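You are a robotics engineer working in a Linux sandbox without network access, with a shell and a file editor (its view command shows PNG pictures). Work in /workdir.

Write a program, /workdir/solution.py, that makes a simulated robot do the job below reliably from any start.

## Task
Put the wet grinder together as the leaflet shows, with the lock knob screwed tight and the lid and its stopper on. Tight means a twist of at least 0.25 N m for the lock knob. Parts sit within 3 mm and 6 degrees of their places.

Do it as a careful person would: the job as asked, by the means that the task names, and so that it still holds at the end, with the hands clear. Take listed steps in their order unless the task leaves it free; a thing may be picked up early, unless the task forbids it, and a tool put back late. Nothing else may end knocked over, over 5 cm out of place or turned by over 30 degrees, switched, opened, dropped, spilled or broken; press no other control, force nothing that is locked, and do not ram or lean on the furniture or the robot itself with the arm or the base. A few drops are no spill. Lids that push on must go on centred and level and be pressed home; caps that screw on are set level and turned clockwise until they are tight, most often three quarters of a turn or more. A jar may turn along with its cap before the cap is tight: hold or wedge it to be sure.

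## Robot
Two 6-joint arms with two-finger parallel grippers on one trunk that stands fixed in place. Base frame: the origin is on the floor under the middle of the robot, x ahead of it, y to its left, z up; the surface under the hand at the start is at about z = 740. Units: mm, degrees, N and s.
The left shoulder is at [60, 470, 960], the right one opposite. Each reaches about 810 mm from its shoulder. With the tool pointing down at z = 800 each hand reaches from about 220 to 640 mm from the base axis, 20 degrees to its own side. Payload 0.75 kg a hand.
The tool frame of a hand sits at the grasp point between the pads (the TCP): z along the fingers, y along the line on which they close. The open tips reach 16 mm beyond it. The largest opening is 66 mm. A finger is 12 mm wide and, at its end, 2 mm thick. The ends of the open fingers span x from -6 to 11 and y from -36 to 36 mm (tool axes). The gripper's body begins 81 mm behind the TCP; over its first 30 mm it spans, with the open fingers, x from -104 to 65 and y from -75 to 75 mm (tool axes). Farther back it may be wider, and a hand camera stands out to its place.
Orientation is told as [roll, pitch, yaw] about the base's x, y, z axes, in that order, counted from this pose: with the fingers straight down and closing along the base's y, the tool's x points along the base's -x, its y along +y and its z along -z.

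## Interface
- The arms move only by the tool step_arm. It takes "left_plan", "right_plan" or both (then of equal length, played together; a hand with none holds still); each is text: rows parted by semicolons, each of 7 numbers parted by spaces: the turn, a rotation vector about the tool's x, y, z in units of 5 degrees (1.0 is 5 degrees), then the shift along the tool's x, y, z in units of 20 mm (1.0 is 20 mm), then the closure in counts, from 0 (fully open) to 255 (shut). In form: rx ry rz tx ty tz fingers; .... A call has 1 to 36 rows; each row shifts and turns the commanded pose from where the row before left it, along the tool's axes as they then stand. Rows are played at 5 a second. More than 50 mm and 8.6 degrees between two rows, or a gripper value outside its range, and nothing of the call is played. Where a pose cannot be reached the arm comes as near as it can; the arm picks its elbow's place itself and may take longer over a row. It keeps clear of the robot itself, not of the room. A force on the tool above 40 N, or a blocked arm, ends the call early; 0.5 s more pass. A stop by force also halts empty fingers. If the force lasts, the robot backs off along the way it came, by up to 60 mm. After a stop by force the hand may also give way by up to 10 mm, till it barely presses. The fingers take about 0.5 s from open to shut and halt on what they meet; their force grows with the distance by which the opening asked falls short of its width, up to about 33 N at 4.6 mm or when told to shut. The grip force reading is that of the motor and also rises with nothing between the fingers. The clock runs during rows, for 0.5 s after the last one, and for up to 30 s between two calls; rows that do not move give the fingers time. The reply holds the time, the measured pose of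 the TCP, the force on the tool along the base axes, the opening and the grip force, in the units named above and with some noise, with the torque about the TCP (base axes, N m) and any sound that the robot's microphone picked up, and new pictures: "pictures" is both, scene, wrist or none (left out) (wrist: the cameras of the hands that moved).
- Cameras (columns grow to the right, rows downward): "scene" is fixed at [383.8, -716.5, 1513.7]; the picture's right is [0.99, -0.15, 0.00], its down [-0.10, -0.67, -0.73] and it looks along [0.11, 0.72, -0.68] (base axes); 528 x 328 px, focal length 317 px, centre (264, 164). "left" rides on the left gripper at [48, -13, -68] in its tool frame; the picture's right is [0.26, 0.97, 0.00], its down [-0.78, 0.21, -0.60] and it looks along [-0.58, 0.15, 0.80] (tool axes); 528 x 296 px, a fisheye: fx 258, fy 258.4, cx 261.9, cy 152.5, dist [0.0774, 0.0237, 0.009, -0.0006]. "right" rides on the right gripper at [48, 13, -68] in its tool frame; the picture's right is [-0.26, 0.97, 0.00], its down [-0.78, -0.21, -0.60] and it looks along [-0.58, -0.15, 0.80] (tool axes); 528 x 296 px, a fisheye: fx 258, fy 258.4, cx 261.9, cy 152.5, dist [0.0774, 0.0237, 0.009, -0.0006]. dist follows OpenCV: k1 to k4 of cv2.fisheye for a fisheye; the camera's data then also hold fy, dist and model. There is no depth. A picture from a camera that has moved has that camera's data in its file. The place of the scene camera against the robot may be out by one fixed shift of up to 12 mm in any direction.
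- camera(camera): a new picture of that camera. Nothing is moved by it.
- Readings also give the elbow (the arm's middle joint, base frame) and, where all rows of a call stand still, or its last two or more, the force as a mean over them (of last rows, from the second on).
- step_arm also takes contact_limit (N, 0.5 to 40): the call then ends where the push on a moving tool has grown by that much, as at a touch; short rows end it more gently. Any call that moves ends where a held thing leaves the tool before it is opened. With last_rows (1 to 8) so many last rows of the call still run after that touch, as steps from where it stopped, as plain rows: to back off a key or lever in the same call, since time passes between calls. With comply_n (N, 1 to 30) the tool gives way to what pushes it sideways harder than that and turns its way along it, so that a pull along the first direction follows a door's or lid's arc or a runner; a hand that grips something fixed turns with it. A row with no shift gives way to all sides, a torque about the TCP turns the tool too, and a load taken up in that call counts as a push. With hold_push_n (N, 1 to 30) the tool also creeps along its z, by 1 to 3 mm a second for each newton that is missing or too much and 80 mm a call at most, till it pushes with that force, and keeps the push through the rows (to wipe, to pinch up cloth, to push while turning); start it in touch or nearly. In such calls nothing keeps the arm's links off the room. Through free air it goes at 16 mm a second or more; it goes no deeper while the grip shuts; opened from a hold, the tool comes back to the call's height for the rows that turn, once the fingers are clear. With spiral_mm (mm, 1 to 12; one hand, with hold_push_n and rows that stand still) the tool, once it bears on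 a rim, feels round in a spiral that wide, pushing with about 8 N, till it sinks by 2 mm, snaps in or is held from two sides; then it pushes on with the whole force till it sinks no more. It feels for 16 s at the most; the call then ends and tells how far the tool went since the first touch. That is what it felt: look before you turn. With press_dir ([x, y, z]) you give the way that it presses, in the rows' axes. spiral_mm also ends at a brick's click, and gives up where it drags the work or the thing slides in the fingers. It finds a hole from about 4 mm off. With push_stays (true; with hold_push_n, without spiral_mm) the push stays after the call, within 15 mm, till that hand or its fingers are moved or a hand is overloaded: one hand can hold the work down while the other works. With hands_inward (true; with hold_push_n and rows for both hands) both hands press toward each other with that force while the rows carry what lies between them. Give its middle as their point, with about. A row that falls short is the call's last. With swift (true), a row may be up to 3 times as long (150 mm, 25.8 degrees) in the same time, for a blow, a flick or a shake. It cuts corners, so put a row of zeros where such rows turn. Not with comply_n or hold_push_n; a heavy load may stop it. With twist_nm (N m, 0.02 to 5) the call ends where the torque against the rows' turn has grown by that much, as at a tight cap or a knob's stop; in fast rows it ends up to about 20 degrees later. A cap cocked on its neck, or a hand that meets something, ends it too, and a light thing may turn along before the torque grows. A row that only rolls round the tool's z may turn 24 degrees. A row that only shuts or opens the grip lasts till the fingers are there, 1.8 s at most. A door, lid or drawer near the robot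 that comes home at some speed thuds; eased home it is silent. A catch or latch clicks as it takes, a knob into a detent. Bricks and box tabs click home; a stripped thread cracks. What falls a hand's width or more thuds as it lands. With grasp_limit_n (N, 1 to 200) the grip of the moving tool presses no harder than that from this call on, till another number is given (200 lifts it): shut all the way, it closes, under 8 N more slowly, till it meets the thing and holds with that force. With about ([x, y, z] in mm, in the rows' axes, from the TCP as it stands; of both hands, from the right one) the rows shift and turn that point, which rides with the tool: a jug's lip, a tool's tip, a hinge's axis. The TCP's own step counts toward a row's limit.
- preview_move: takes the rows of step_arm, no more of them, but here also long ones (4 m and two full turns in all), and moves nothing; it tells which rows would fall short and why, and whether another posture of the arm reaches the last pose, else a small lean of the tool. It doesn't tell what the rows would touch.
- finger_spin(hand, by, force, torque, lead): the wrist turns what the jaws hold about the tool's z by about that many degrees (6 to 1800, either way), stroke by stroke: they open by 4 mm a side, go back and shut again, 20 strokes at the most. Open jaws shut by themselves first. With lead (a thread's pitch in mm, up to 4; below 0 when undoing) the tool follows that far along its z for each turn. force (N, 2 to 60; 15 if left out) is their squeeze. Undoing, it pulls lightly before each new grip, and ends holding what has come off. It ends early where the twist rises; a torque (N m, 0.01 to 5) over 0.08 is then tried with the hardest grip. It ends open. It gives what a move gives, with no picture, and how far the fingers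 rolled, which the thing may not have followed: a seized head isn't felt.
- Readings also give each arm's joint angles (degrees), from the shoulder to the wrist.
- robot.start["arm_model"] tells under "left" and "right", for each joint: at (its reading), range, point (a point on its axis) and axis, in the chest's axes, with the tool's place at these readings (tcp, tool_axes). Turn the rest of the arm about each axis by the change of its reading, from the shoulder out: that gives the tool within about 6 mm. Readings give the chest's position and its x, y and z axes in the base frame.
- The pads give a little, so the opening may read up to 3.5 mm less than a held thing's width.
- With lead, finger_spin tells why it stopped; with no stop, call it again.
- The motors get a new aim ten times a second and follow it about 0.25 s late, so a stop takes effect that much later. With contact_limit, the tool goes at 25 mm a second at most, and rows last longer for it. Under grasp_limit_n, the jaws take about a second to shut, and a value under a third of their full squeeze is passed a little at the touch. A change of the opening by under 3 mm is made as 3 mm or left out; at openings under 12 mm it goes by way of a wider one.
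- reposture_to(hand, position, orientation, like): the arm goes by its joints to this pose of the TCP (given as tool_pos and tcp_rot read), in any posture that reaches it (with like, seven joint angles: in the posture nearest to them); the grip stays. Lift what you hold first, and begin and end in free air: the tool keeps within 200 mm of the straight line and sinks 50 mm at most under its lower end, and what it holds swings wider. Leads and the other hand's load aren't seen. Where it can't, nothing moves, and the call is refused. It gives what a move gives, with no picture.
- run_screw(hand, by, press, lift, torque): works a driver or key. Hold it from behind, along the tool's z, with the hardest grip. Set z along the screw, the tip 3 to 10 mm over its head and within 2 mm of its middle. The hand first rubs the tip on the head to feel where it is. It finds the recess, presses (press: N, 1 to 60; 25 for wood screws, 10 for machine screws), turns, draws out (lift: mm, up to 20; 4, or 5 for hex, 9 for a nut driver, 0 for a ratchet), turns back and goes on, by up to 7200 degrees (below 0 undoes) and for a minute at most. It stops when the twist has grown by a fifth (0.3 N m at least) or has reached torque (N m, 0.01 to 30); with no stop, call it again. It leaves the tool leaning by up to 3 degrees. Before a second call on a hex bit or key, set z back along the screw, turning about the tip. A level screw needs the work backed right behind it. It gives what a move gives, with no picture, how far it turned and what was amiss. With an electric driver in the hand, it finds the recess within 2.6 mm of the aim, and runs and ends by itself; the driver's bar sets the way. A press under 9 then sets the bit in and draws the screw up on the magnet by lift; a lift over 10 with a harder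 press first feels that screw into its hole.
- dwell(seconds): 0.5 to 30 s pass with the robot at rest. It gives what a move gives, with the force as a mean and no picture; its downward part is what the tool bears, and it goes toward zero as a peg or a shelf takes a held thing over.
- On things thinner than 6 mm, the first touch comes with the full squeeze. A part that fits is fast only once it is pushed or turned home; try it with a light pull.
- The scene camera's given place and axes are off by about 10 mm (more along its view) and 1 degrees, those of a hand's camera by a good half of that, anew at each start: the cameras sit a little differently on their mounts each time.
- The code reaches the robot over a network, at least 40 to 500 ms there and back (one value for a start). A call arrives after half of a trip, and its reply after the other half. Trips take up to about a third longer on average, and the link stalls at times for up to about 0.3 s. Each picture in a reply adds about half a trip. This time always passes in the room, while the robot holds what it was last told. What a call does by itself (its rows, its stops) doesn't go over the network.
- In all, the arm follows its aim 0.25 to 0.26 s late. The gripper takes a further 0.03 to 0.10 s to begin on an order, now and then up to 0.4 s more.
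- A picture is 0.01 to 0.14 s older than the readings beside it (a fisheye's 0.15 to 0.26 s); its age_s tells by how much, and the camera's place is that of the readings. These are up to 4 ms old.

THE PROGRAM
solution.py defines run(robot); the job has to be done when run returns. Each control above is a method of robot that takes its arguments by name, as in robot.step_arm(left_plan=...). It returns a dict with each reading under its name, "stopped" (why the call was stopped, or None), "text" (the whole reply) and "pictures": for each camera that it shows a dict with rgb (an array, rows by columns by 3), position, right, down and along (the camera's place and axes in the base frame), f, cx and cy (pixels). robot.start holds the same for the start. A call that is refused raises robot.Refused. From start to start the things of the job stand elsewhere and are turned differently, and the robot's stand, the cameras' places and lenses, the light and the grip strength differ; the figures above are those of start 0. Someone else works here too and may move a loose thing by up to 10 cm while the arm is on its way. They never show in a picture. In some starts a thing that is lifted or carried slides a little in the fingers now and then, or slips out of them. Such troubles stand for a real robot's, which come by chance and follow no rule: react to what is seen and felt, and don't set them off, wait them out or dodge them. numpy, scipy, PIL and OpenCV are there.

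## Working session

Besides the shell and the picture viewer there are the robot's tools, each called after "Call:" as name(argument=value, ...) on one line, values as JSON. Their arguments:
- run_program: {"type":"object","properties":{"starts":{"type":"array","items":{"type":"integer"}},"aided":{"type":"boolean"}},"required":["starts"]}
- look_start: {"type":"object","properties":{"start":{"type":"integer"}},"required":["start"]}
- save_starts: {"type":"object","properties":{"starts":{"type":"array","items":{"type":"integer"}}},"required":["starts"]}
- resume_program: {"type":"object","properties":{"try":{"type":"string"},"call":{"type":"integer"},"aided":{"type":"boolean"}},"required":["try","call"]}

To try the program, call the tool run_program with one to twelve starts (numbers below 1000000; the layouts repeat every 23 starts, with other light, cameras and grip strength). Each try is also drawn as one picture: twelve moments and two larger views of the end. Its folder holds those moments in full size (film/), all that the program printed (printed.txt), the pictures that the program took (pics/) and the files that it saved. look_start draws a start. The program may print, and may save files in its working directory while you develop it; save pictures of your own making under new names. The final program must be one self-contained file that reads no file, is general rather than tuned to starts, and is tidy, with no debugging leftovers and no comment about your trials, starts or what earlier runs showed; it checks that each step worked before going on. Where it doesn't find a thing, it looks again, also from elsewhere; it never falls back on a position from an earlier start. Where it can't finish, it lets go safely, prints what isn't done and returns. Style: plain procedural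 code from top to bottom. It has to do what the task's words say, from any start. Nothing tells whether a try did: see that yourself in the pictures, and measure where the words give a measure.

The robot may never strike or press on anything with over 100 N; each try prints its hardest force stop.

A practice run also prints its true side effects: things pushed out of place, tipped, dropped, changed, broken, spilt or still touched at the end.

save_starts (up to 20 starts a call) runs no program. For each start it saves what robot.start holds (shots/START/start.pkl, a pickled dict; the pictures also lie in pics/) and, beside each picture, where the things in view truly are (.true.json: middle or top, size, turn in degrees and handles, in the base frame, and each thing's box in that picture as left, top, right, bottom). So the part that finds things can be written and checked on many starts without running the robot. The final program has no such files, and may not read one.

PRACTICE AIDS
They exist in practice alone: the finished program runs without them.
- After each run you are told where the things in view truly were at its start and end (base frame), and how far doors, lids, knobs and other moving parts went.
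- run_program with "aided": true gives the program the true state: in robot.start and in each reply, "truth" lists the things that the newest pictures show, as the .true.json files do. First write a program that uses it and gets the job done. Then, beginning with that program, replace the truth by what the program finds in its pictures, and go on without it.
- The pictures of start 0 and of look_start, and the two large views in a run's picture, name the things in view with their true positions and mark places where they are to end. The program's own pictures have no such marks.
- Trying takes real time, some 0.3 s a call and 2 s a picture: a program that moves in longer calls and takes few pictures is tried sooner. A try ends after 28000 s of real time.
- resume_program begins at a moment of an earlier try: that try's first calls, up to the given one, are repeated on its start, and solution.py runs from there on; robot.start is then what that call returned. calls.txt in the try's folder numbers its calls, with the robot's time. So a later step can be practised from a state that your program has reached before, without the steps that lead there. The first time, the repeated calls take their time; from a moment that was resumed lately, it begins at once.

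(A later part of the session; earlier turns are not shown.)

```bash
cd /workdir && cat src/40_fitting.py src/45_finding.py
```

```text
# ---------------------------------------------------------------- colours

def hues(hand, rgb):
    """Red and blue against green as logarithms, without the camera's cast, and the brightness."""
    rgb = np.asarray(rgb, np.float32) + 6
    tint = state.arms[hand].tint
    return np.log(rgb[..., 0] / rgb[..., 1]) - tint[0], np.log(rgb[..., 2] / rgb[..., 1]) - tint[1], rgb.max(-1) - 6


def balance_colours(views):
    """Takes each camera's cast from the commonest hue of the table's wood."""
    spots = np.stack(np.meshgrid(np.arange(280, 780, 8), np.arange(-700, 700, 8), TABLE), -1).reshape(-1, 3)
    for hand in HANDS:
        seen = [(view, project(view, spots)) for view in views if view.hand == hand]
        rgb = np.concatenate([sample(view.rgb, pixels[sample(view.clear, pixels) > 0.9]) for view, pixels in seen])
        off = np.transpose(hues(hand, rgb[is_wood(rgb) & (rgb[:, 0] < 240)])[:2]) - (0.33, -0.47)
        cast = np.zeros(2)
        for width in np.geomspace(0.15, 0.06, 12):
            cast = np.average(off, 0, np.exp(-0.5 * (norm(off - cast) / width) ** 2) + 1e-12)
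        state.arms[hand].tint = state.arms[hand].tint + cast


def between(value, low, high, soft):
    return np.clip(np.minimum(value - low, high - value) / soft + 0.5, 0, 1)


def likeness(colour, hand, rgb):
    """From 0 to 1: how well pixels suit a named colour."""
    red, blue, light = hues(hand, rgb)
    if colour == "red":
        return between(red + 1.2 * np.minimum(blue, 0), 0.32, 9, 0.2) * between(blue, -0.3, 0.7, 0.15)
    if colour == "orange":
        return between(red - 0.5 * blue, 0.78, 9, 0.15) * between(blue, -9, -0.4, 0.2) * between(light, 90, 999, 30)
    if colour == "teal":
        return between(red, -9, -0.35, 0.2) * between(blue, -0.45, 0.12, 0.1)
    if colour == "mat":
        return between(blue - red, 0.22, 9, 0.12) * between(blue, 0.08, 9, 0.06)
    if colour == "wood":
        return between(red, 0.1, 0.62, 0.06) * between(blue, -0.9, -0.17, 0.08) * between(light, 45, 999, 10)
    plain = between(red, -0.1, 0.19, 0.08) * between(blue, -0.33, 0.08, 0.08)
    if colour == "cream":
        return plain * between(light, 110, 999, 50)
    if colour == "black":
        return between(light, -99, 85, 40) * between(red, -0.35, 0.3, 0.15) * between(blue, -0.45, 0.3, 0.15)
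    return plain


# ---------------------------------------------------------------- fitting shapes to pictures

def surroundings(view, without=()):
    """What may hide things in a picture: the parts, the fingers and the other arm."""
    poses = dict(state.poses)
    poses.update({name: true_tool(hand, view.hands[hand][0]) @ grasp for hand, (name, grasp) in view.held.items()})
    things = [(shape_of(name), pose) for name, pose in poses.items() if name not in without]
    for hand, (q, opening) in view.hands.items():
        if hand != view.hand or "jaws" not in without:
            things += arm_things(hand, q, opening)[2 if hand == view.hand else 0:]
    return things


def unhidden(things, points, eye):
    """Which points have a free line of sight to the eye."""
    way, length = unit(eye - points), norm(eye - points)
    gone, free, active = np.full(len(points), 1.5), np.ones(len(points), bool), np.arange(len(points))
    middle, spread = points.mean(0), norm(points - points.mean(0)).max()
    line = np.linspace(middle, eye, 12)
    things = [(s, pose) for s, pose in things if norm(line - apply(pose, s.middle)).min() < s.radius + spread + 20]
    while len(active):
        away = distance(things, points[active] + way[active] * gone[active, None], 60.0)
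        free[active[away < -0.3]] = False
        gone[active] += np.maximum(away, 0.8 + 0.04 * gone[active])
        active = active[free[active] & (gone[active] < length[active] - 10)]
    return free


def visible_edges(shape, pose, view, things):
    """Points on the outlines and creases that a picture shows, with the way outward from each in the picture."""
    eye = view.pose[:3, 3]
    facing = (shape.normals * (apply(inv(pose), eye) - shape.points)[:, None]).sum(-1) > 0
    outline = facing[:, 0] != facing[:, 1]
    index = np.flatnonzero((outline | (facing[:, 0] & shape.sharp)) & (shape.colours != "clear"))
    index = index[in_picture(view, project(view, apply(pose, shape.points[index])), 4)]
    if len(index):
        index = index[unhidden(things + [(shape, pose)], apply(pose, shape.points[index] + 0.3 * shape.normals[index].sum(1)), eye)]
    points = apply(pose, shape.points[index])
    pixels = project(view, points)
    along = (project(view, points + 0.1 * shape.steps[index] @ pose[:3, :3].T) - pixels) * 10
    across = unit(along) @ [[0, -1], [1, 0]]
    bulge = project(view, points + 0.1 * shape.normals[index].sum(1) @ pose[:3, :3].T) - pixels
    across *= np.where((bulge * across).sum(1) < 0, -1, 1)[:, None]
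    return SimpleNamespace(points=points, pixels=pixels, across=across, outline=outline[index], colours=shape.colours[index],
                           weights=np.minimum(norm(along), 5) / 5 * np.where(outline[index], 1, 0.6))


def edge_peaks(view, edges, offsets):
    """How strongly the picture shows an edge of the right colour at each offset across each point."""
    along = edges.across @ [[0, -1], [1, 0]]
    places = edges.pixels[:, None] + edges.across[:, None] * offsets[:, None]
    image = view.rgb.astype(np.float32)
    rgb = np.mean([sample(image, places + k * along[:, None]) for k in (-2, -1, 0, 1, 2)], 0)
    change = np.roll(rgb, -2, 1) - np.roll(rgb, 2, 1)
    grey = change.mean(-1)
    slope = np.hypot(grey * np.where(edges.colours == "stone", 0.12, 1)[:, None], 1.2 * norm(change - grey[..., None]))
    peaks = (slope > np.roll(slope, 1, 1)) & (slope >= np.roll(slope, -1, 1)) & in_picture(view, places)
    peaks[:, :4] = peaks[:, -4:] = False
    rival = cv2.dilate(slope.astype(np.float32), np.ones((1, 11), np.uint8))
    strength = peaks * slope ** 2 / (slope ** 2 + 100) * slope / (rival + 1e-6)
    for colour in set(edges.colours) - {"any"}:
        rows = edges.colours == colour
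        suits = likeness(colour, view.hand, rgb[rows])
        inner, outer = np.roll(suits, 4, 1), np.roll(suits, -4, 1)
        strength[rows] *= 0.1 + 0.9 * np.where(edges.outline[rows, None], inner * (1 - 0.5 * outer), np.minimum(inner, outer))
    return strength.astype(np.float32)


def spread_peaks(peaks, width):
    """Gives each peak a bell of this width in samples."""
    reach = int(2.5 * width) + 1
    padded = np.pad(peaks, ((0, 0), (reach, reach)))
    return np.max([padded[:, reach + k:reach + k + peaks.shape[1]] * np.float32(np.exp(-0.5 * (k / width) ** 2))
                   for k in range(-reach, reach + 1)], 0)


def nudge(pose, centre, change):
    """Shifts a pose and turns it about a point, both along the outer axes."""
    return frame(centre) @ twist(change) @ frame(-centre) @ pose


def fit(name, pose, views, spread, carrier=None, rounds=3, pivot=None):
    """Fits a part's pose to pictures, starting within about spread (3 shifts, 3 turns) of it.

    With a carrier, the pose is taken in that hand's tool frame. Returns the pose and the share of its edges found.
    """
    shape, spread = shape_of(name), np.array(spread, float) + 1e-6
    frames = [true_tool(carrier, view.hands[carrier][0]) if carrier else np.eye(4) for view in views]
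    things = [surroundings(view, [name]) for view in views]
    random, total, share = np.random.default_rng(0), np.zeros(6), 0.0
    for stage in range(rounds):
        search = spread * (1, 0.35, 0.1, 0.1)[stage]
        centre = apply(pose, shape.middle if pivot is None else pivot)
        slopes, found = [], []
        for view, outer, others in zip(views, frames, things):
            edges = visible_edges(shape, outer @ pose, view, others)
            if len(edges.points) > 3:
                moved = [apply(outer @ nudge(np.eye(4), centre, step) @ inv(outer), edges.points) for step in np.eye(6) * 0.01]
                slopes.append(((project(view, np.array(moved)) - edges.pixels) * edges.across).sum(-1).T * 100)
                found.append((view, edges))
        if not found:
            return pose, 0.0
        slopes, weights = np.concatenate(slopes), np.concatenate([edges.weights for _, edges in found])
        reach = int(np.clip(2.2 * np.percentile(norm(slopes * search), 80) + 5, 6, 45))
        offsets = np.arange(-reach, reach + 0.1, 0.5)
        peaks = np.concatenate([edge_peaks(view, edges, offsets) for view, edges in found])
        rows, change = np.arange(len(peaks)), np.zeros(6)
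        few = rows[::len(rows) // 500 + 1]
        for scale, count in ((1, 1500), (0.4, 400), (0.15, 300))[min(stage, 2):]:
            bells = spread_peaks(peaks[few], max(2.0, 0.7 * scale * np.median(norm(slopes * spread))))
            tries = change + np.r_[np.zeros((1, 6)), random.normal(size=(count, 6))] * spread * scale
            columns = (2 * (tries @ slopes[few].T + reach) + 0.5).clip(0, len(offsets) - 1).astype(int)
            score = bells[np.arange(len(few)), columns] @ weights[few] / weights[few].sum()
            change = tries[np.argmax(score - 0.004 * (((total + tries) / spread) ** 2).sum(1))]
        for width in (1.5, 1.2, 1.0, 0.8, 0.8, 0.8):
            pull = peaks * np.exp(-0.5 * ((offsets - (slopes @ change)[:, None]) / width) ** 2)
            target = pull @ offsets / (pull.sum(1) + 1e-9)
            weighted = slopes.T * weights * pull.max(1) * 0.3
            change = np.linalg.solve(weighted @ slopes + np.diag(spread ** -2), weighted @ target - total / spread ** 2)
        pose, total = nudge(pose, centre, change), total + change
        share = float(pull.max(1) @ weights / (weights.sum() + 3))
    return pose, share


# ---------------------------------------------------------------- finding things

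STEP = 4.0
GRID = np.stack(np.meshgrid(np.arange(120, 900, STEP), np.arange(-620, 760, STEP), indexing="ij"), -1)
SIGNS = {  # colour, height at which it is sought, turns to try, how far off a guess may be, share of a clear find
    "board": ("mat", 6, range(-30, 31, 5), 6, 0.1), "mat": ("mat", 6, range(-15, 16, 3), 8, 0.1),
    "leaflet": ("cream", 12, range(-20, 21, 4), 12, 0.35), "base": ("red", 126, range(0, 90, 15), 10, 0.37),
    "drum": ("stone", 23, [0], 10, 0.45), "lid": ("red", 87, [0], 5, 0.33),
    "roller": ("stone", 40, range(0, 360, 30), 6, 0.37), "wiper": ("teal", 55, range(0, 360, 10), 6, 0.42),
    "holder": ("cream", 45, range(0, 90, 22), 6, 0.37), "plate": ("cream", 10, [0], 4, 0.48),
    "stopper": ("red", 19, [0], 4, 0.45), "knob": ("black", 19, range(0, 60, 20), 4, 0.45),
    "ring": ("orange", 11, [0], 4, 0.45),
}
LYING = {"knob": [ry(44) @ rz(30)]}


def support(points):
    """Height of the table or of the mat under each point."""
    height = np.full(len(points), TABLE)
    for name in ("board", "mat"):
        if name in state.poses:
            local = apply(inv(state.poses[name]), points)[:, :2]
            height[(np.abs(local) < shape_of(name).points[:, :2].max(0)).all(1)] = MAT
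    return height


def set_down(name, pose):
    """The pose shifted up or down till the part rests on the table or a mat."""
    skin = apply(pose, shape_of(name).skin)
    return shift(z=(support(skin) - skin[:, 2]).max()) @ pose


def votes(colour, height, views):
    """For each spot of the grid at this height: the share of the pictures that show the colour rather than the table."""
    points = np.dstack([GRID, np.full(GRID.shape[:2], TABLE + height)]).astype(np.float32)
    yes, seen = np.zeros(GRID.shape[:2], np.float32), np.zeros(GRID.shape[:2], np.float32)
    for view in views:
        smooth, pixels = cv2.GaussianBlur(view.rgb, (0, 0), 0.8), project(view, points)
        suits = likeness(colour, view.hand, smooth)
        if colour == "stone":
            grain = np.abs(np.log((view.rgb[..., 1] + 20.0) / (cv2.GaussianBlur(view.rgb[..., 1], (0, 0), 2) + 20.0)))
            suits = suits * between(cv2.medianBlur(grain.astype(np.float32), 5), 0.035, 9, 0.03)
        against = sum(likeness(other, view.hand, smooth) for other in ("wood", "mat") if other != colour)
        weight = sample(view.clear, pixels) * np.minimum(1, 300 / norm(points - view.pose[:3, 3])) ** 2
        yes += weight * sample((suits - 0.5 * against).astype(np.float32), pixels)
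        seen += weight
    return yes / (seen + 0.3)


def guesses(name, views, lying, count):
    """Likely poses: where the colour's votes match the part's cross-section."""
    colour, height, turns = SIGNS[kind_of(name)][:3]
    shape = shape_of(name)
    lying = shift(z=-apply(lying, shape.skin)[:, 2].min()) @ lying
    top = apply(lying, shape.skin)[:, 2].max()
    if angle(lying[:3, 2], UP) > 20:
        height, turns = 4 + top / 2, range(0, 360, 20)
    tally = votes(colour, height, views)
    others = standing((name, "board", "mat"))
    spots = np.c_[GRID.reshape(-1, 2), np.full(GRID.size // 2, TABLE + height)]
    tally[(distance(others, spots).reshape(tally.shape) < 2) & (tally > 0)] = 0
    tally[GRID[..., 0] < state.table_edge] = -0.3
    if colour == "mat":
        tally[(GRID[..., 1] > 100) != (name == "mat")] = -0.3
    elif "leaflet" in state.poses:
        tally[apply(inv(state.poses["leaflet"]), spots)[:, 0].reshape(tally.shape) > -10] *= 0.3
    half = int((shape.radius + norm(shape.middle[:2]) + 20) / STEP)
    offsets = (np.stack(np.mgrid[-half:half + 1, -half:half + 1], -1) * STEP).reshape(-1, 2)
    scores = []
    for turn in turns:
        away = np.min([local_distance(shape, apply(inv(rz(turn) @ lying), np.c_[offsets, np.full(len(offsets), z)]))
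                       for z in (height - 8, height - 4, height)], 0).reshape(2 * half + 1, -1)
        platter = (norm(offsets).reshape(away.shape) < 78) & (name == "base")
        inside, halo = (away < 2) & ~platter, (away > 8) & (away < 20) | platter
        scores.append(cv2.filter2D(tally, -1, inside / inside.sum() - 0.8 * halo / halo.sum(), borderType=cv2.BORDER_REPLICATE))
    scores, places = np.array(scores), []
    while len(places) < count and scores.max() > 0.08:
        gap = norm(GRID - GRID.reshape(-1, 2)[scores.max(0).argmax()])
        nearby = np.where(gap < 1.6 * norm(shape.middle[:2]) + 12, scores, -1)
        places.append([])
        while len(places[-1]) < 4 and nearby.max() > 0.5 * scores.max():
            k, i, j = np.unravel_index(nearby.argmax(), nearby.shape)
            places[-1].append(shift(*GRID[i, j], TABLE) @ rz(turns[k]) @ lying)
            nearby[np.abs(wrap(np.array(turns) - turns[k])) < 18] = -1
        scores[:, gap < 0.8 * shape.radius] = 0
    return places


def best_views(name, pose, views, count):
    """The nearest pictures that show a good part of a thing."""
    points = apply(pose, shape_of(name).skin[::9])
    worth = [sample(view.clear, project(view, points)).mean() / (norm(points - view.pose[:3, 3]).mean() + 50) for view in views]
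    return [views[k] for k in np.argsort(worth)[::-1][:count] if worth[k] > 0]


def restings(name, pose):
    """The ways a part may rest at a place: level, or leaning on a mat's edge."""
    if name in ("board", "mat", "leaflet", "base"):
        return [pose]
    skin = apply(pose, shape_of(name).skin)
    raised = support(skin) > TABLE
    if raised.all() or not raised.any() or kind_of(name) in ("drum", "lid", "wiper"):
        return [set_down(name, pose)]
    uphill = rz(heading(skin[raised].mean(0) - skin[~raised].mean(0)))
    steepest = min(45, 1000 / shape_of(name).radius)
    return [set_down(name, nudge(pose, skin.mean(0), np.r_[0, 0, 0, -tilt * uphill[:3, 1]])) for tilt in np.linspace(0, steepest, 4)]


def looseness(name, pose, reach):
    """How far a fit may go from a guess at a resting part."""
    edge = np.ptp(support(apply(pose, shape_of(name).skin))) > 0 and name not in ("board", "mat", "base")
    edge = edge or angle(pose[:3, 2], UP) > 5
    tilt = min(1.5 * reach, 300 / shape_of(name).radius) if edge else 0.4
    spin = 0 if len(SIGNS[kind_of(name)][2]) == 1 else min(2 * reach, 500 / shape_of(name).radius)
    return reach, reach, 2 if edge else 0.7, tilt, tilt, spin


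def search(name, views):
    """The pose of a thing on the table that suits the pictures best, with the share of its edges found."""
    reach, clear = SIGNS[kind_of(name)][3:]
    places = [place for lying in [np.eye(4)] + LYING.get(kind_of(name), []) for place in guesses(name, views, lying, 3)]
    best = (np.eye(4), 0.0)
    for widening in (1, 2):
        for place in places:
            if best[1] < clear:
                near = best_views(name, place[0], views, 5)
                results = [fit(name, pose, near, looseness(name, pose, widening * reach), rounds=2)
                           for guess in place for pose in restings(name, guess)]
                pose, share = max(results, key=lambda result: result[1])
                if share > 0.6 * best[1]:
                    best = max(best, refine(name, pose, best_views(name, pose, views, 9), reach / 2), key=lambda result: result[1])
    return best


def refine(name, pose, views, reach):
    """Fits a resting part again, also turned in the ways that look nearly the same."""
    pose, share = fit(name, pose, views, looseness(name, pose, reach))
    if name == "holder" and share < SIGNS[name][4]:
        pose = max((fit(name, pose @ rz(turn), views[:5], looseness(name, pose, 5)) for turn in (0, 22, 45, 68)), key=lambda result: result[1])[0]
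    twin = {"holder": rz(90), "roller": rz(180), "wiper": shift(78) @ rz(180)}.get(kind_of(name))
    if twin is None:
        return pose, share
    return max((fit(name, pose @ turn, views, looseness(name, pose, 1.5), rounds=2) for turn in (np.eye(4), twin)), key=lambda result: result[1])


def table_edge(views):
    """How far ahead the table begins: where the wood's share rises most."""
    wood = np.mean(votes("wood", 0, views)[:50] > 0.2, 1)
    return GRID[np.argmax(wood[4:] - wood[:-4]) + 2, 0, 0]
```

```bash
cd /workdir && cat src/50_planning.py src/55_travel.py
```

```text
# ---------------------------------------------------------------- planning

ALL_ROUND = range(0, 360, 20)
GRIPS = {  # point pinched, directions of lean, width, lowest height for the fingertips, angles of lean, cost
    "post": [((0, 0, 156), (-20, 0, 20), 15, 146, (30, 40, 50, 60), 0)],
    "drum": [((0, 0, 54), ALL_ROUND, 26, 30, (20, 25), 0)],
    "lid": [((0, 0, 80), ALL_ROUND, 48.4, 72.5, range(-10, 41, 10), 0)],
    "stopper": [((0, 0, 23), ALL_ROUND, 18, 16.5, range(-30, 51, 10), 0)],
    "plate": [((0, 0, 11.5), ALL_ROUND, 28, 6.7, range(-30, 51, 10), 0)],
    "ring": [((0, 0, 7), ALL_ROUND, 23.8, 1.7, range(-40, 61, 10), 0)],
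    "knob": [((0, 0, 16), range(0, 360, 60), 35.2, 8, range(-50, 61, 10), 0),
             ((0, 0, 16), range(30, 360, 60), 39.3, 8, range(-50, 61, 10), 2)],
    "holder": [(apply(rz(turn), (27, 0, 56)), (turn, turn + 180), 28.4, 30, range(-40, 51, 10), 0) for turn in range(0, 360, 90)],
    "roller": [((0, 0, 23), (90, 270), 50, 14, range(-40, 41, 10), 0)],
    "wiper": [((u, 0, 62), (0, 180), 5, 0, range(-45, 46, 15), u / 30) for u in (28, 40)]
             + [((66, 0, z), (90 + 90 * side,), 5, 0, side * np.arange(30, 91, 15), 1) for z in (36, 48, 60) for side in (-1, 1)],
}
ROUND = ("drum", "lid", "stopper", "plate", "ring")
HOVER = 50.0
NEAREST = 160.0

# Where each part belongs on the base, and how far above that it is clear of what it goes onto.
SEATS = {
    "drum": ([shift(z=138)], 131), "holder": ([shift(z=167)], 102),
    "roller": ([rz(turn) @ shift(-60, 0, 189) for turn in (0, 180)], 49),
    "wiper": ([rz(turn) @ shift(18.1, 0, 156) for turn in (90, 270)], 51),
    "plate": ([shift(z=229)], 40), "ring": ([shift(z=245)], 24), "knob": ([shift(z=257)], 12),
    "lid": ([shift(z=230)], 52), "stopper": ([shift(z=307)], 11),
}


def other(hand):
    return RIGHT if hand == LEFT else LEFT


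def standing(without=()):
    return [(shape_of(name), pose) for name, pose in state.poses.items() if name not in without]


def carried(hand, q):
    """The arm's bodies and the part that it holds."""
    things = arm_things(hand, q, state.arms[hand].opening)
    if hand in state.held:
        name, grasp = state.held[hand]
        things.append((shape_of(name), true_tool(hand, q) @ grasp))
    return things


def obstacles(hand):
    """What the arm must keep clear of: the things on the table, the other arm and what that holds."""
    return standing() + carried(other(hand), state.arms[other(hand)].q)


def gap(moving, things, reach=30.0):
    """The least distance between the moving (shape, pose) bodies and the things or the table."""
    points = np.concatenate([apply(pose, shape.skin) for shape, pose in moving])
    low, high = points.min(0), points.max(0)
    middles = [apply(pose, shape.middle) for shape, pose in things]
    near = [thing for thing, middle in zip(things, middles) if norm(middle - middle.clip(low, high)) < thing[0].radius + reach]
    return min(distance(near, points, reach).min(), low[2] - TABLE)


def hand_things(tool, opening):
    return [(state.shapes["palm"], tool)] + [(state.shapes["finger"], pose) for pose in finger_poses(tool, opening)]


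def grips_of(name):
    """The ways to hold a part: the tool's pose in the part's frame before and after closing, the width, and a cost."""
    kind = kind_of(name)
    if kind not in state.grips:
        state.grips[kind] = []
        for point, azimuths, width, lowest, leans, cost in GRIPS[kind]:
            for azimuth, lean, skew in product(azimuths, leans, (0, -15, 15) if kind == "holder" else (0,)):
                beyond = (point[2] - lowest - 5.2 * abs(np.sin(np.radians(lean)))) / max(np.cos(np.radians(lean)), 0.1)
                tool, closed = (pointing(point, azimuth + turn, lean) @ shift(-3.2, 0, min(beyond, 5 if skew else 10) - 16) for turn in (skew, 0))
                skin = np.concatenate([apply(pose, shape.skin) for shape, pose in hand_things(tool, width + 6 + abs(skew) / 3)])
                if local_distance(shape_of(name), skin).min() > 0.5:
                    extra = (lean / (90 if kind in ("wiper", "post") else 30)) ** 2 + abs(skew) / 2
                    state.grips[kind].append(SimpleNamespace(tool=tool, closed=closed, width=width, cost=cost + extra))
    return state.grips[kind]


def strain(hand, tools):
    """How awkward each tool pose is for the arm; infinite where it cannot be reached."""
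    q = joints_for(hand, tools)
    cost = (np.maximum(0, 68 - q[..., 2]) / 22) ** 2 + (q[..., 3] / 60) ** 2 + ((q[..., 4] - 70) / 70) ** 2 + (q[..., 5] / 140) ** 4
    wrist = tools[..., 0, 3] - HAND_LENGTH * tools[..., 0, 2]
    return np.where((slack(q) > 1) & (wrist > NEAREST + 10), cost + np.maximum(0, 1.5 - slack(q) / 5) ** 2, np.inf)


def raised(poses, height):
    return poses + (shift(z=height) - np.eye(4))


def grip_costs(hand, name, poses, rise):
    """Cost of each grip at each pose of a part, if the arm can also raise it from there."""
    grips = grips_of(name)
    tools = np.array(poses)[:, None] @ np.array([grip.tool for grip in grips])
    low, high = strain(hand, tools), strain(hand, raised(tools, rise))
    return np.where(np.abs(joints_for(hand, tools) - joints_for(hand, raised(tools, rise))).max(-1) < 60,
                    (low + high) / 2 + [grip.cost for grip in grips], np.inf)


def crowding(hand, tool, width, things, rise):
    """Cost for coming close to things on the way down to a tool pose, and the opening to come with."""
    for spare, cost in ((24, 0), (14, 0.7), (8, 2)):
        opening = min(width + spare, FULL_OPENING)
        bodies = [arm_things(hand, joints_for(hand, raised(tool, z)), opening) for z in (0, 0.4 * rise, rise)]
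        body = min(gap(arm[:2], things, 20) for arm in bodies)
        if body < 6:
            break
        tips = gap(bodies[0][2:], things, 6)
        higher = min(gap([(shape, raised(pose, z)) for shape, pose in bodies[0][2:]], things, 6) for z in (5, 0.4 * rise, rise))
        if tips > 0.5 and higher > 2.5:
            return cost + ((20 - body) / 8) ** 2 + ((6 - higher) / 2.5) ** 2, opening
    return np.inf, FULL_OPENING


def twins_of(name, pose):
    """Poses in which a part is the same as in this one."""
    kind = kind_of(name)
    turns = ALL_ROUND if kind in ROUND else {"knob": range(0, 360, 60), "holder": (0, 180)}.get(kind, (0,))
    return [pose @ rx(turn) for turn in (-12, 0, 12)] if kind == "roller" else [pose @ rz(turn) for turn in turns]


def plan_carry(hand, name, start, goals, rise, tries=60):
    """The best grip for taking a part from start to one of the goals, with its cost, or None."""
    things, grips = standing([name]), grips_of(name)
    costs = grip_costs(hand, name, [start], HOVER) + grip_costs(hand, name, goals, rise)
    best, known = None, {}
    for k, g in zip(*np.unravel_index(np.argsort(costs, None), costs.shape)):
        if not costs[k, g] < (best.cost if best else np.inf) or tries <= 0:
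            break
        if g not in known:
            known[g], tries = crowding(hand, start @ grips[g].tool, grips[g].width, things, HOVER), tries - 1
        if costs[k, g] + known[g][0] < (best.cost if best else np.inf):
            at_goal, tries = crowding(hand, goals[k] @ grips[g].tool, grips[g].width, things, rise), tries - 1
            cost = costs[k, g] + known[g][0] + at_goal[0]
            if cost < (best.cost if best else np.inf):
                best = SimpleNamespace(cost=cost, grip=grips[g], goal=goals[k], opening=known[g][1], release=at_goal[1])
    return best


def free_spots(name):
    """Level, free places on the table between the arms, the handiest first."""
    shape, things = shape_of(name), standing((name, "board", "mat"))
    foot = {"roller": 38, "holder": 40, "plate": 36, "stopper": 26}.get(kind_of(name), 19)
    spots = []
    for x in np.arange(state.table_edge + foot + 12, 520, 12):
        for y in np.arange(-200, 200, 12):
            heights = support(np.c_[circle(foot, 16) + (x, y), np.zeros(16)])
            room = distance(things, np.array([[x, y, heights[0] + z] for z in (10, 40, 70)]), 150).min() - shape.radius
            far = [norm((x, y) - SHOULDER[hand][:2]) for hand in HANDS]
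            if np.ptp(heights) == 0 and room > 10 and max(far) < 690:
                spots.append(((np.maximum(0, np.array(far) - 520) ** 2).sum() / 60 ** 2 + (max(0, 70 - room) / 30) ** 2, x, y))
    chosen = []
    for _, x, y in sorted(spots):
        if all(np.hypot(x - u, y - v) > 22 for u, v in chosen):
            chosen.append((x, y))
    return chosen


def plan_relay(name, goals, rise):
    """A place where the right hand can put a part down and the left hand can take it on to a goal."""
    turns = {"roller": range(0, 360, 20), "holder": range(0, 180, 15), "knob": (0, 20, 40)}.get(kind_of(name), (0,))
    start = state.poses[name]
    onward, fetch = grip_costs(LEFT, name, goals, rise).min(0), grip_costs(RIGHT, name, [start], HOVER)
    places = [set_down(name, shift(x, y) @ rz(turn)) for x, y in free_spots(name)[:14] for turn in turns]
    bounds = [(onward + grip_costs(LEFT, name, [place], HOVER)).min() + (fetch + grip_costs(RIGHT, name, twins_of(name, place), HOVER)).min()
              for place in places]
    best, tried = None, 0
    for k in np.argsort(bounds):
        if not bounds[k] < (best.total - 1 if best else np.inf) or (best and tried > 12):
            break
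        tried += 1
        second = plan_carry(LEFT, name, places[k], goals, rise, 14)
        first = second and plan_carry(RIGHT, name, start, twins_of(name, places[k]), HOVER, 30)
        if first and first.cost + second.cost < (best.total if best else np.inf):
            best, first.total = first, first.cost + second.cost
    return best


def handy_grips(hand, name, poses, rise, count):
    """The best few grips for a part at one of the poses."""
    things, grips, found = standing([name]), grips_of(name), {}
    costs = grip_costs(hand, name, poses, rise)
    for k, g in zip(*np.unravel_index(np.argsort(costs, None)[:90], costs.shape)):
        if np.isfinite(costs[k, g]) and g not in found and len(found) < count:
            cost, opening = crowding(hand, poses[k] @ grips[g].tool, grips[g].width, things, rise)
            if np.isfinite(cost):
                found[g] = SimpleNamespace(cost=costs[k, g] + cost, grip=grips[g], goal=poses[k], opening=opening, release=opening)
    return list(found.values())


def hands_apart(give, take, width):
    """The least gap between two hands on one part, as the one comes and the other leaves."""
    wide, backs = min(width + 22, FULL_OPENING), [shift(z=-back) for back in (0, 20, 45)]
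    cases = [(hand_things(give @ back, wide), hand_things(take, width)) for back in backs]
    cases += [(hand_things(take @ back, wide), hand_things(give, width)) for back in backs]
    return min(distance(still, np.concatenate([apply(pose, shape.skin) for shape, pose in moving])).min() for moving, still in cases)


def meeting_place(name, give, take):
    """The cost and the pose of a part at which both arms can hold it by these tool poses."""
    turns = np.array([rz(yaw) @ ry(pitch) @ rx(roll) for yaw in range(0, 360, 20) for pitch in (-30, 0, 30) for roll in range(-60, 61, 30)])
    poses = np.concatenate([shift(x, y, z) @ turns for x in (300, 380) for y in (-110, -30) for z in (940, 1040)])
    costs = sum(strain(hand, poses @ tool @ shift(z=-back)) for hand, tool in ((RIGHT, give), (LEFT, take)) for back in (0, HOVER)) / 2
    costs += (angle(poses[:, :3, 2], UP) / 50) ** 2
    things = standing([name])
    for k in np.argsort(costs)[:40]:
        if np.isfinite(costs[k]):
            right, left = ([arm_things(hand, joints_for(hand, poses[k] @ tool @ shift(z=-back)), FULL_OPENING) for back in (0, HOVER)]
                           for hand, tool in ((RIGHT, give), (LEFT, take)))
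            if min([gap(arm, things, 40) for arm in right + left] + [gap(right[0][:1], left[0], 40), gap(left[0][:1], right[0], 40)]) > 35:
                return costs[k], poses[k]
    return np.inf, None


def plan_handover(name, gives, goals, rise):
    """Of the right hand's grips, the one from which the left can best take a part on to a goal, and where they meet."""
    twins = [rx(turn) for turn in range(-120, 121, 30)] if kind_of(name) == "roller" else [np.eye(4)]
    pairs = []
    for give, take, twin in product(gives, handy_grips(LEFT, name, goals, rise, 20), twins):
        if 55 < angle(give.grip.tool[:3, 2], (twin @ take.grip.tool)[:3, 2]) < 150:
            pairs.append((give.cost + take.cost, give, take, twin))
    best, tried = None, 0
    for cost, give, take, twin in sorted(pairs, key=lambda pair: pair[0]):
        if best and (tried > 25 or cost > best.cost):
            break
        apart = hands_apart(give.grip.tool, twin @ take.grip.tool, take.grip.width)
        if apart > 5:
            more, place = meeting_place(name, give.grip.tool, twin @ take.grip.tool)
            cost, tried = cost + more + (max(0, 15 - apart) / 4) ** 2, tried + 1
            if cost < (best.cost if best else np.inf):
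                best = SimpleNamespace(cost=cost, give=give, take=take, twin=twin, place=place, apart=apart)
    return best


def plan_drag():
    """How far to draw the base toward the left arm, which cannot reach over the post from above where it stands."""
    base, shape = state.poses["base"], shape_of("base")
    outline = apply(base, np.r_[shape.skin, shape.skin[shape.skin[:, 2] < 14] * (1, 1, 0.3)])
    things = standing(("base", "post"))
    free, choices = distance(things, outline).min(), []
    for slant in range(-40, 21, 5):
        for length in range(0, 240, 6):
            step = -length * line_of_sight(bearing(LEFT, base[:3, 3]) - slant, 0)
            if distance(things, outline + step).min() < min(9, free - 0.5) or base[0, 3] + step[0] < state.table_edge + 140:
                break
            far = norm((base[:3, 3] + step - SHOULDER[LEFT])[:2])
            choices.append(((max(0, far - 490) / 15) ** 2 + (slant / 20) ** 2 + length / 40, step))
    return min(choices, key=lambda choice: choice[0], default=(0, np.zeros(3)))[1]


# ---------------------------------------------------------------- travelling and looking

MARGIN = 25.0
LEVERS = np.array([10.0, 11.0, 8.0, 4.0, 4.0, 2.0])


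def room(hand, q, things):
    """How far the arm is from the things, the trunk and the bounds of its work space."""
    moving = carried(hand, q)
    x, y, z = np.array([apply(moving[1][1], (0, 0, depth)) for depth in (0, -HAND_LENGTH)]).T
    return min(gap(moving, things), x.min() - NEAREST + MARGIN, 780 - np.abs(y).max(), 1500 - z.max())


def righted(hand, q, allowed):
    """Joint angles changed so that a heavy part, which would swing in the fingers, leans no more than allowed."""
    if not state.arms[hand].load:
        return q
    tool = true_tool(hand, q)
    axis = (tool @ state.held[hand][1])[:3, 2]
    return joints_for(hand, nudge(tool, tool[:3, 3], np.r_[0, 0, 0, unit(np.cross(axis, UP)) * max(0, angle(axis, UP) - allowed)]))


def way_between(hand, a, b):
    """Joint angles along the straight way from a to b."""
    allowed = max(angle((true_tool(hand, q) @ state.held[hand][1])[:3, 2], UP) for q in (a, b)) + 2 if hand in state.held else 0
    return np.array([righted(hand, q, allowed) for q in np.linspace(a, b, int(norm((b - a) * LEVERS) / 20) + 2)])


def passable(hand, a, b, things, ends, widening):
    """Whether the way between two sets of joint angles keeps its margin, which may shrink toward tight ends."""
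    way = way_between(hand, a, b)
    if slack(way).min() < min(0, slack(a), slack(b)) - 0.1 or np.abs(np.diff(way, axis=0)).max() > 15:
        return False
    if not all(can_lift(hand, q) for q in way[np.maximum.accumulate(way[:, 1]) - way[:, 1] > 1.5] if state.arms[hand].load):
        return False
    for k in np.argsort(np.arange(len(way)) * 0.618 % 1)[::-1]:
        needed = min([MARGIN] + [free - 1.5 + widening * norm((way[k] - end) * LEVERS) for end, free in ends])
        if room(hand, way[k], things) < needed:
            return False
    return True


def route(hand, goal, widening):
    """Corners of a free way to these joint angles, or None."""
    start, things = state.arms[hand].q, obstacles(hand)
    ends = [(start, max(room(hand, start, things), -3)), (goal, room(hand, goal, things))]
    if ends[1][1] < 1:
        return None
    if passable(hand, start, goal, things, ends, widening):
        return [start, goal]
    random, nodes = np.random.default_rng(1), []
    for q in (start, goal):
        tool = true_tool(hand, q)
        nodes += [joints_for(hand, pose) for z in (30, 70, 130) for pose in (raised(tool, z), tool @ shift(z=-z))]
        nodes += [q - (0, up, out, 0, 0, 0) for up, out in ((8, 0), (20, 0), (35, 0), (20, -15), (40, -30))]
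    for share in random.uniform(0, 1, 90):
        nodes.append(start + share * (goal - start) + random.normal((0, -18, 5, 0, 0, 0), (15, 14, 18, 12, 15, 15)))
    nodes = [righted(hand, q, 1) for q in nodes]
    nodes = [start, goal] + [q for q in nodes if slack(q) > 1 and room(hand, q, things) > min(MARGIN, ends[0][1], ends[1][1])]
    lengths, checked = norm((np.array(nodes)[:, None] - nodes) * LEVERS) + 40, set()
    while len(checked) < 150:
        before = dijkstra(lengths, indices=1, return_predecessors=True)[1]
        if before[0] < 0:
            break
        chain = [0]
        while chain[-1] != 1:
            chain.append(before[chain[-1]])
        for a, b in zip(chain, chain[1:]):
            if (a, b) not in checked:
                checked.add((a, b))
                if not passable(hand, nodes[a], nodes[b], things, ends, widening):
                    lengths[a, b] = lengths[b, a] = np.inf
                    break
        else:
            return [nodes[k] for k in chain]
    return None


def travel(hand, pose, pace=1.0):
    """Takes the tool to a pose by a free way."""
    arm, goal = state.arms[hand], joints_for(hand, pose)
    if slack(goal) < 0:
        raise Trouble("the %s arm cannot reach there" % hand)
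    if not arm.anchored:
        anchor(hand)
    corners = route(hand, goal, 0.08) or route(hand, goal, 0.01)
    if not corners:
        raise Trouble("no free way for the %s arm" % hand)
    way = np.concatenate([way_between(hand, a, b) for a, b in zip(corners, corners[1:])])
    reply = follow(hand, timed(hand, way, pace * (0.6 if arm.load else 1)))
    if reply["stopped"] or np.abs(arm.q - goal).max() > 6:
        relax(hand)
        raise Trouble("the %s arm was stopped on its way" % hand)


def park(hand):
    place = (300, -SENSE[hand] * 400, 1080)
    travel(hand, pointing(place, bearing(hand, place), 5))


def pictures(*hands):
    """New pictures from the cameras of these hands, at rest."""
    reply = play({hand: [state.arms[hand].aim] * 2 for hand in hands}, pictures="wrist")
    return [make_view(hand, reply["pictures"][hand]) for hand in hands]


def viewpoint(hand, points, direction, away, things=None):
    """A tool pose from which the camera sees the points, from about so far away and about along a direction."""
    things, middle = obstacles(hand) if things is None else things, np.mean(points, 0)
    eye, sight = lens(hand)[:3, 3], unit((-0.42, -0.12 * SENSE[hand], 0.9))
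    turns = np.array([pointing(middle, bearing(hand, middle) + azimuth, lean, spin) for azimuth in range(-90, 91, 15)
                      for lean in range(0, 106, 15) for spin in range(-150, 151, 30)])
    scales = np.array([1.0, 1.25, 1.6, 2.1])
    tools = np.concatenate([turns @ frame(-eye - away * scale * sight) for scale in scales])
    costs = 0.5 * strain(hand, tools) + np.repeat(3 * (scales - 1), len(turns))
    costs += (angle(tools[:, :3, :3] @ sight, direction) / 20) ** 2 + norm((joints_for(hand, tools) - state.arms[hand].q) * LEVERS) / 1500
    best, looked = (np.inf, None), 0
    for k in np.argsort(costs)[:600]:
        if not costs[k] < best[0] or looked > 40:
            break
        if room(hand, joints_for(hand, tools[k]), things) > MARGIN:
            hidden, looked = 1 - unhidden(things, points, apply(tools[k], eye)).mean(), looked + 1
            best = min(best, (costs[k] + 12 * hidden, tools[k]), key=lambda choice: choice[0])
    if best[1] is None:
        raise Trouble("no place for the %s camera to look from" % hand)
    return best[1]


def line_of_sight(azimuth, dip):
    return (rz(azimuth) @ ry(dip))[:3, 0]


def look(hand, points, direction, away):
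    travel(hand, viewpoint(hand, np.reshape(points, (-1, 3)), direction, away))
    return pictures(hand)[0]
```

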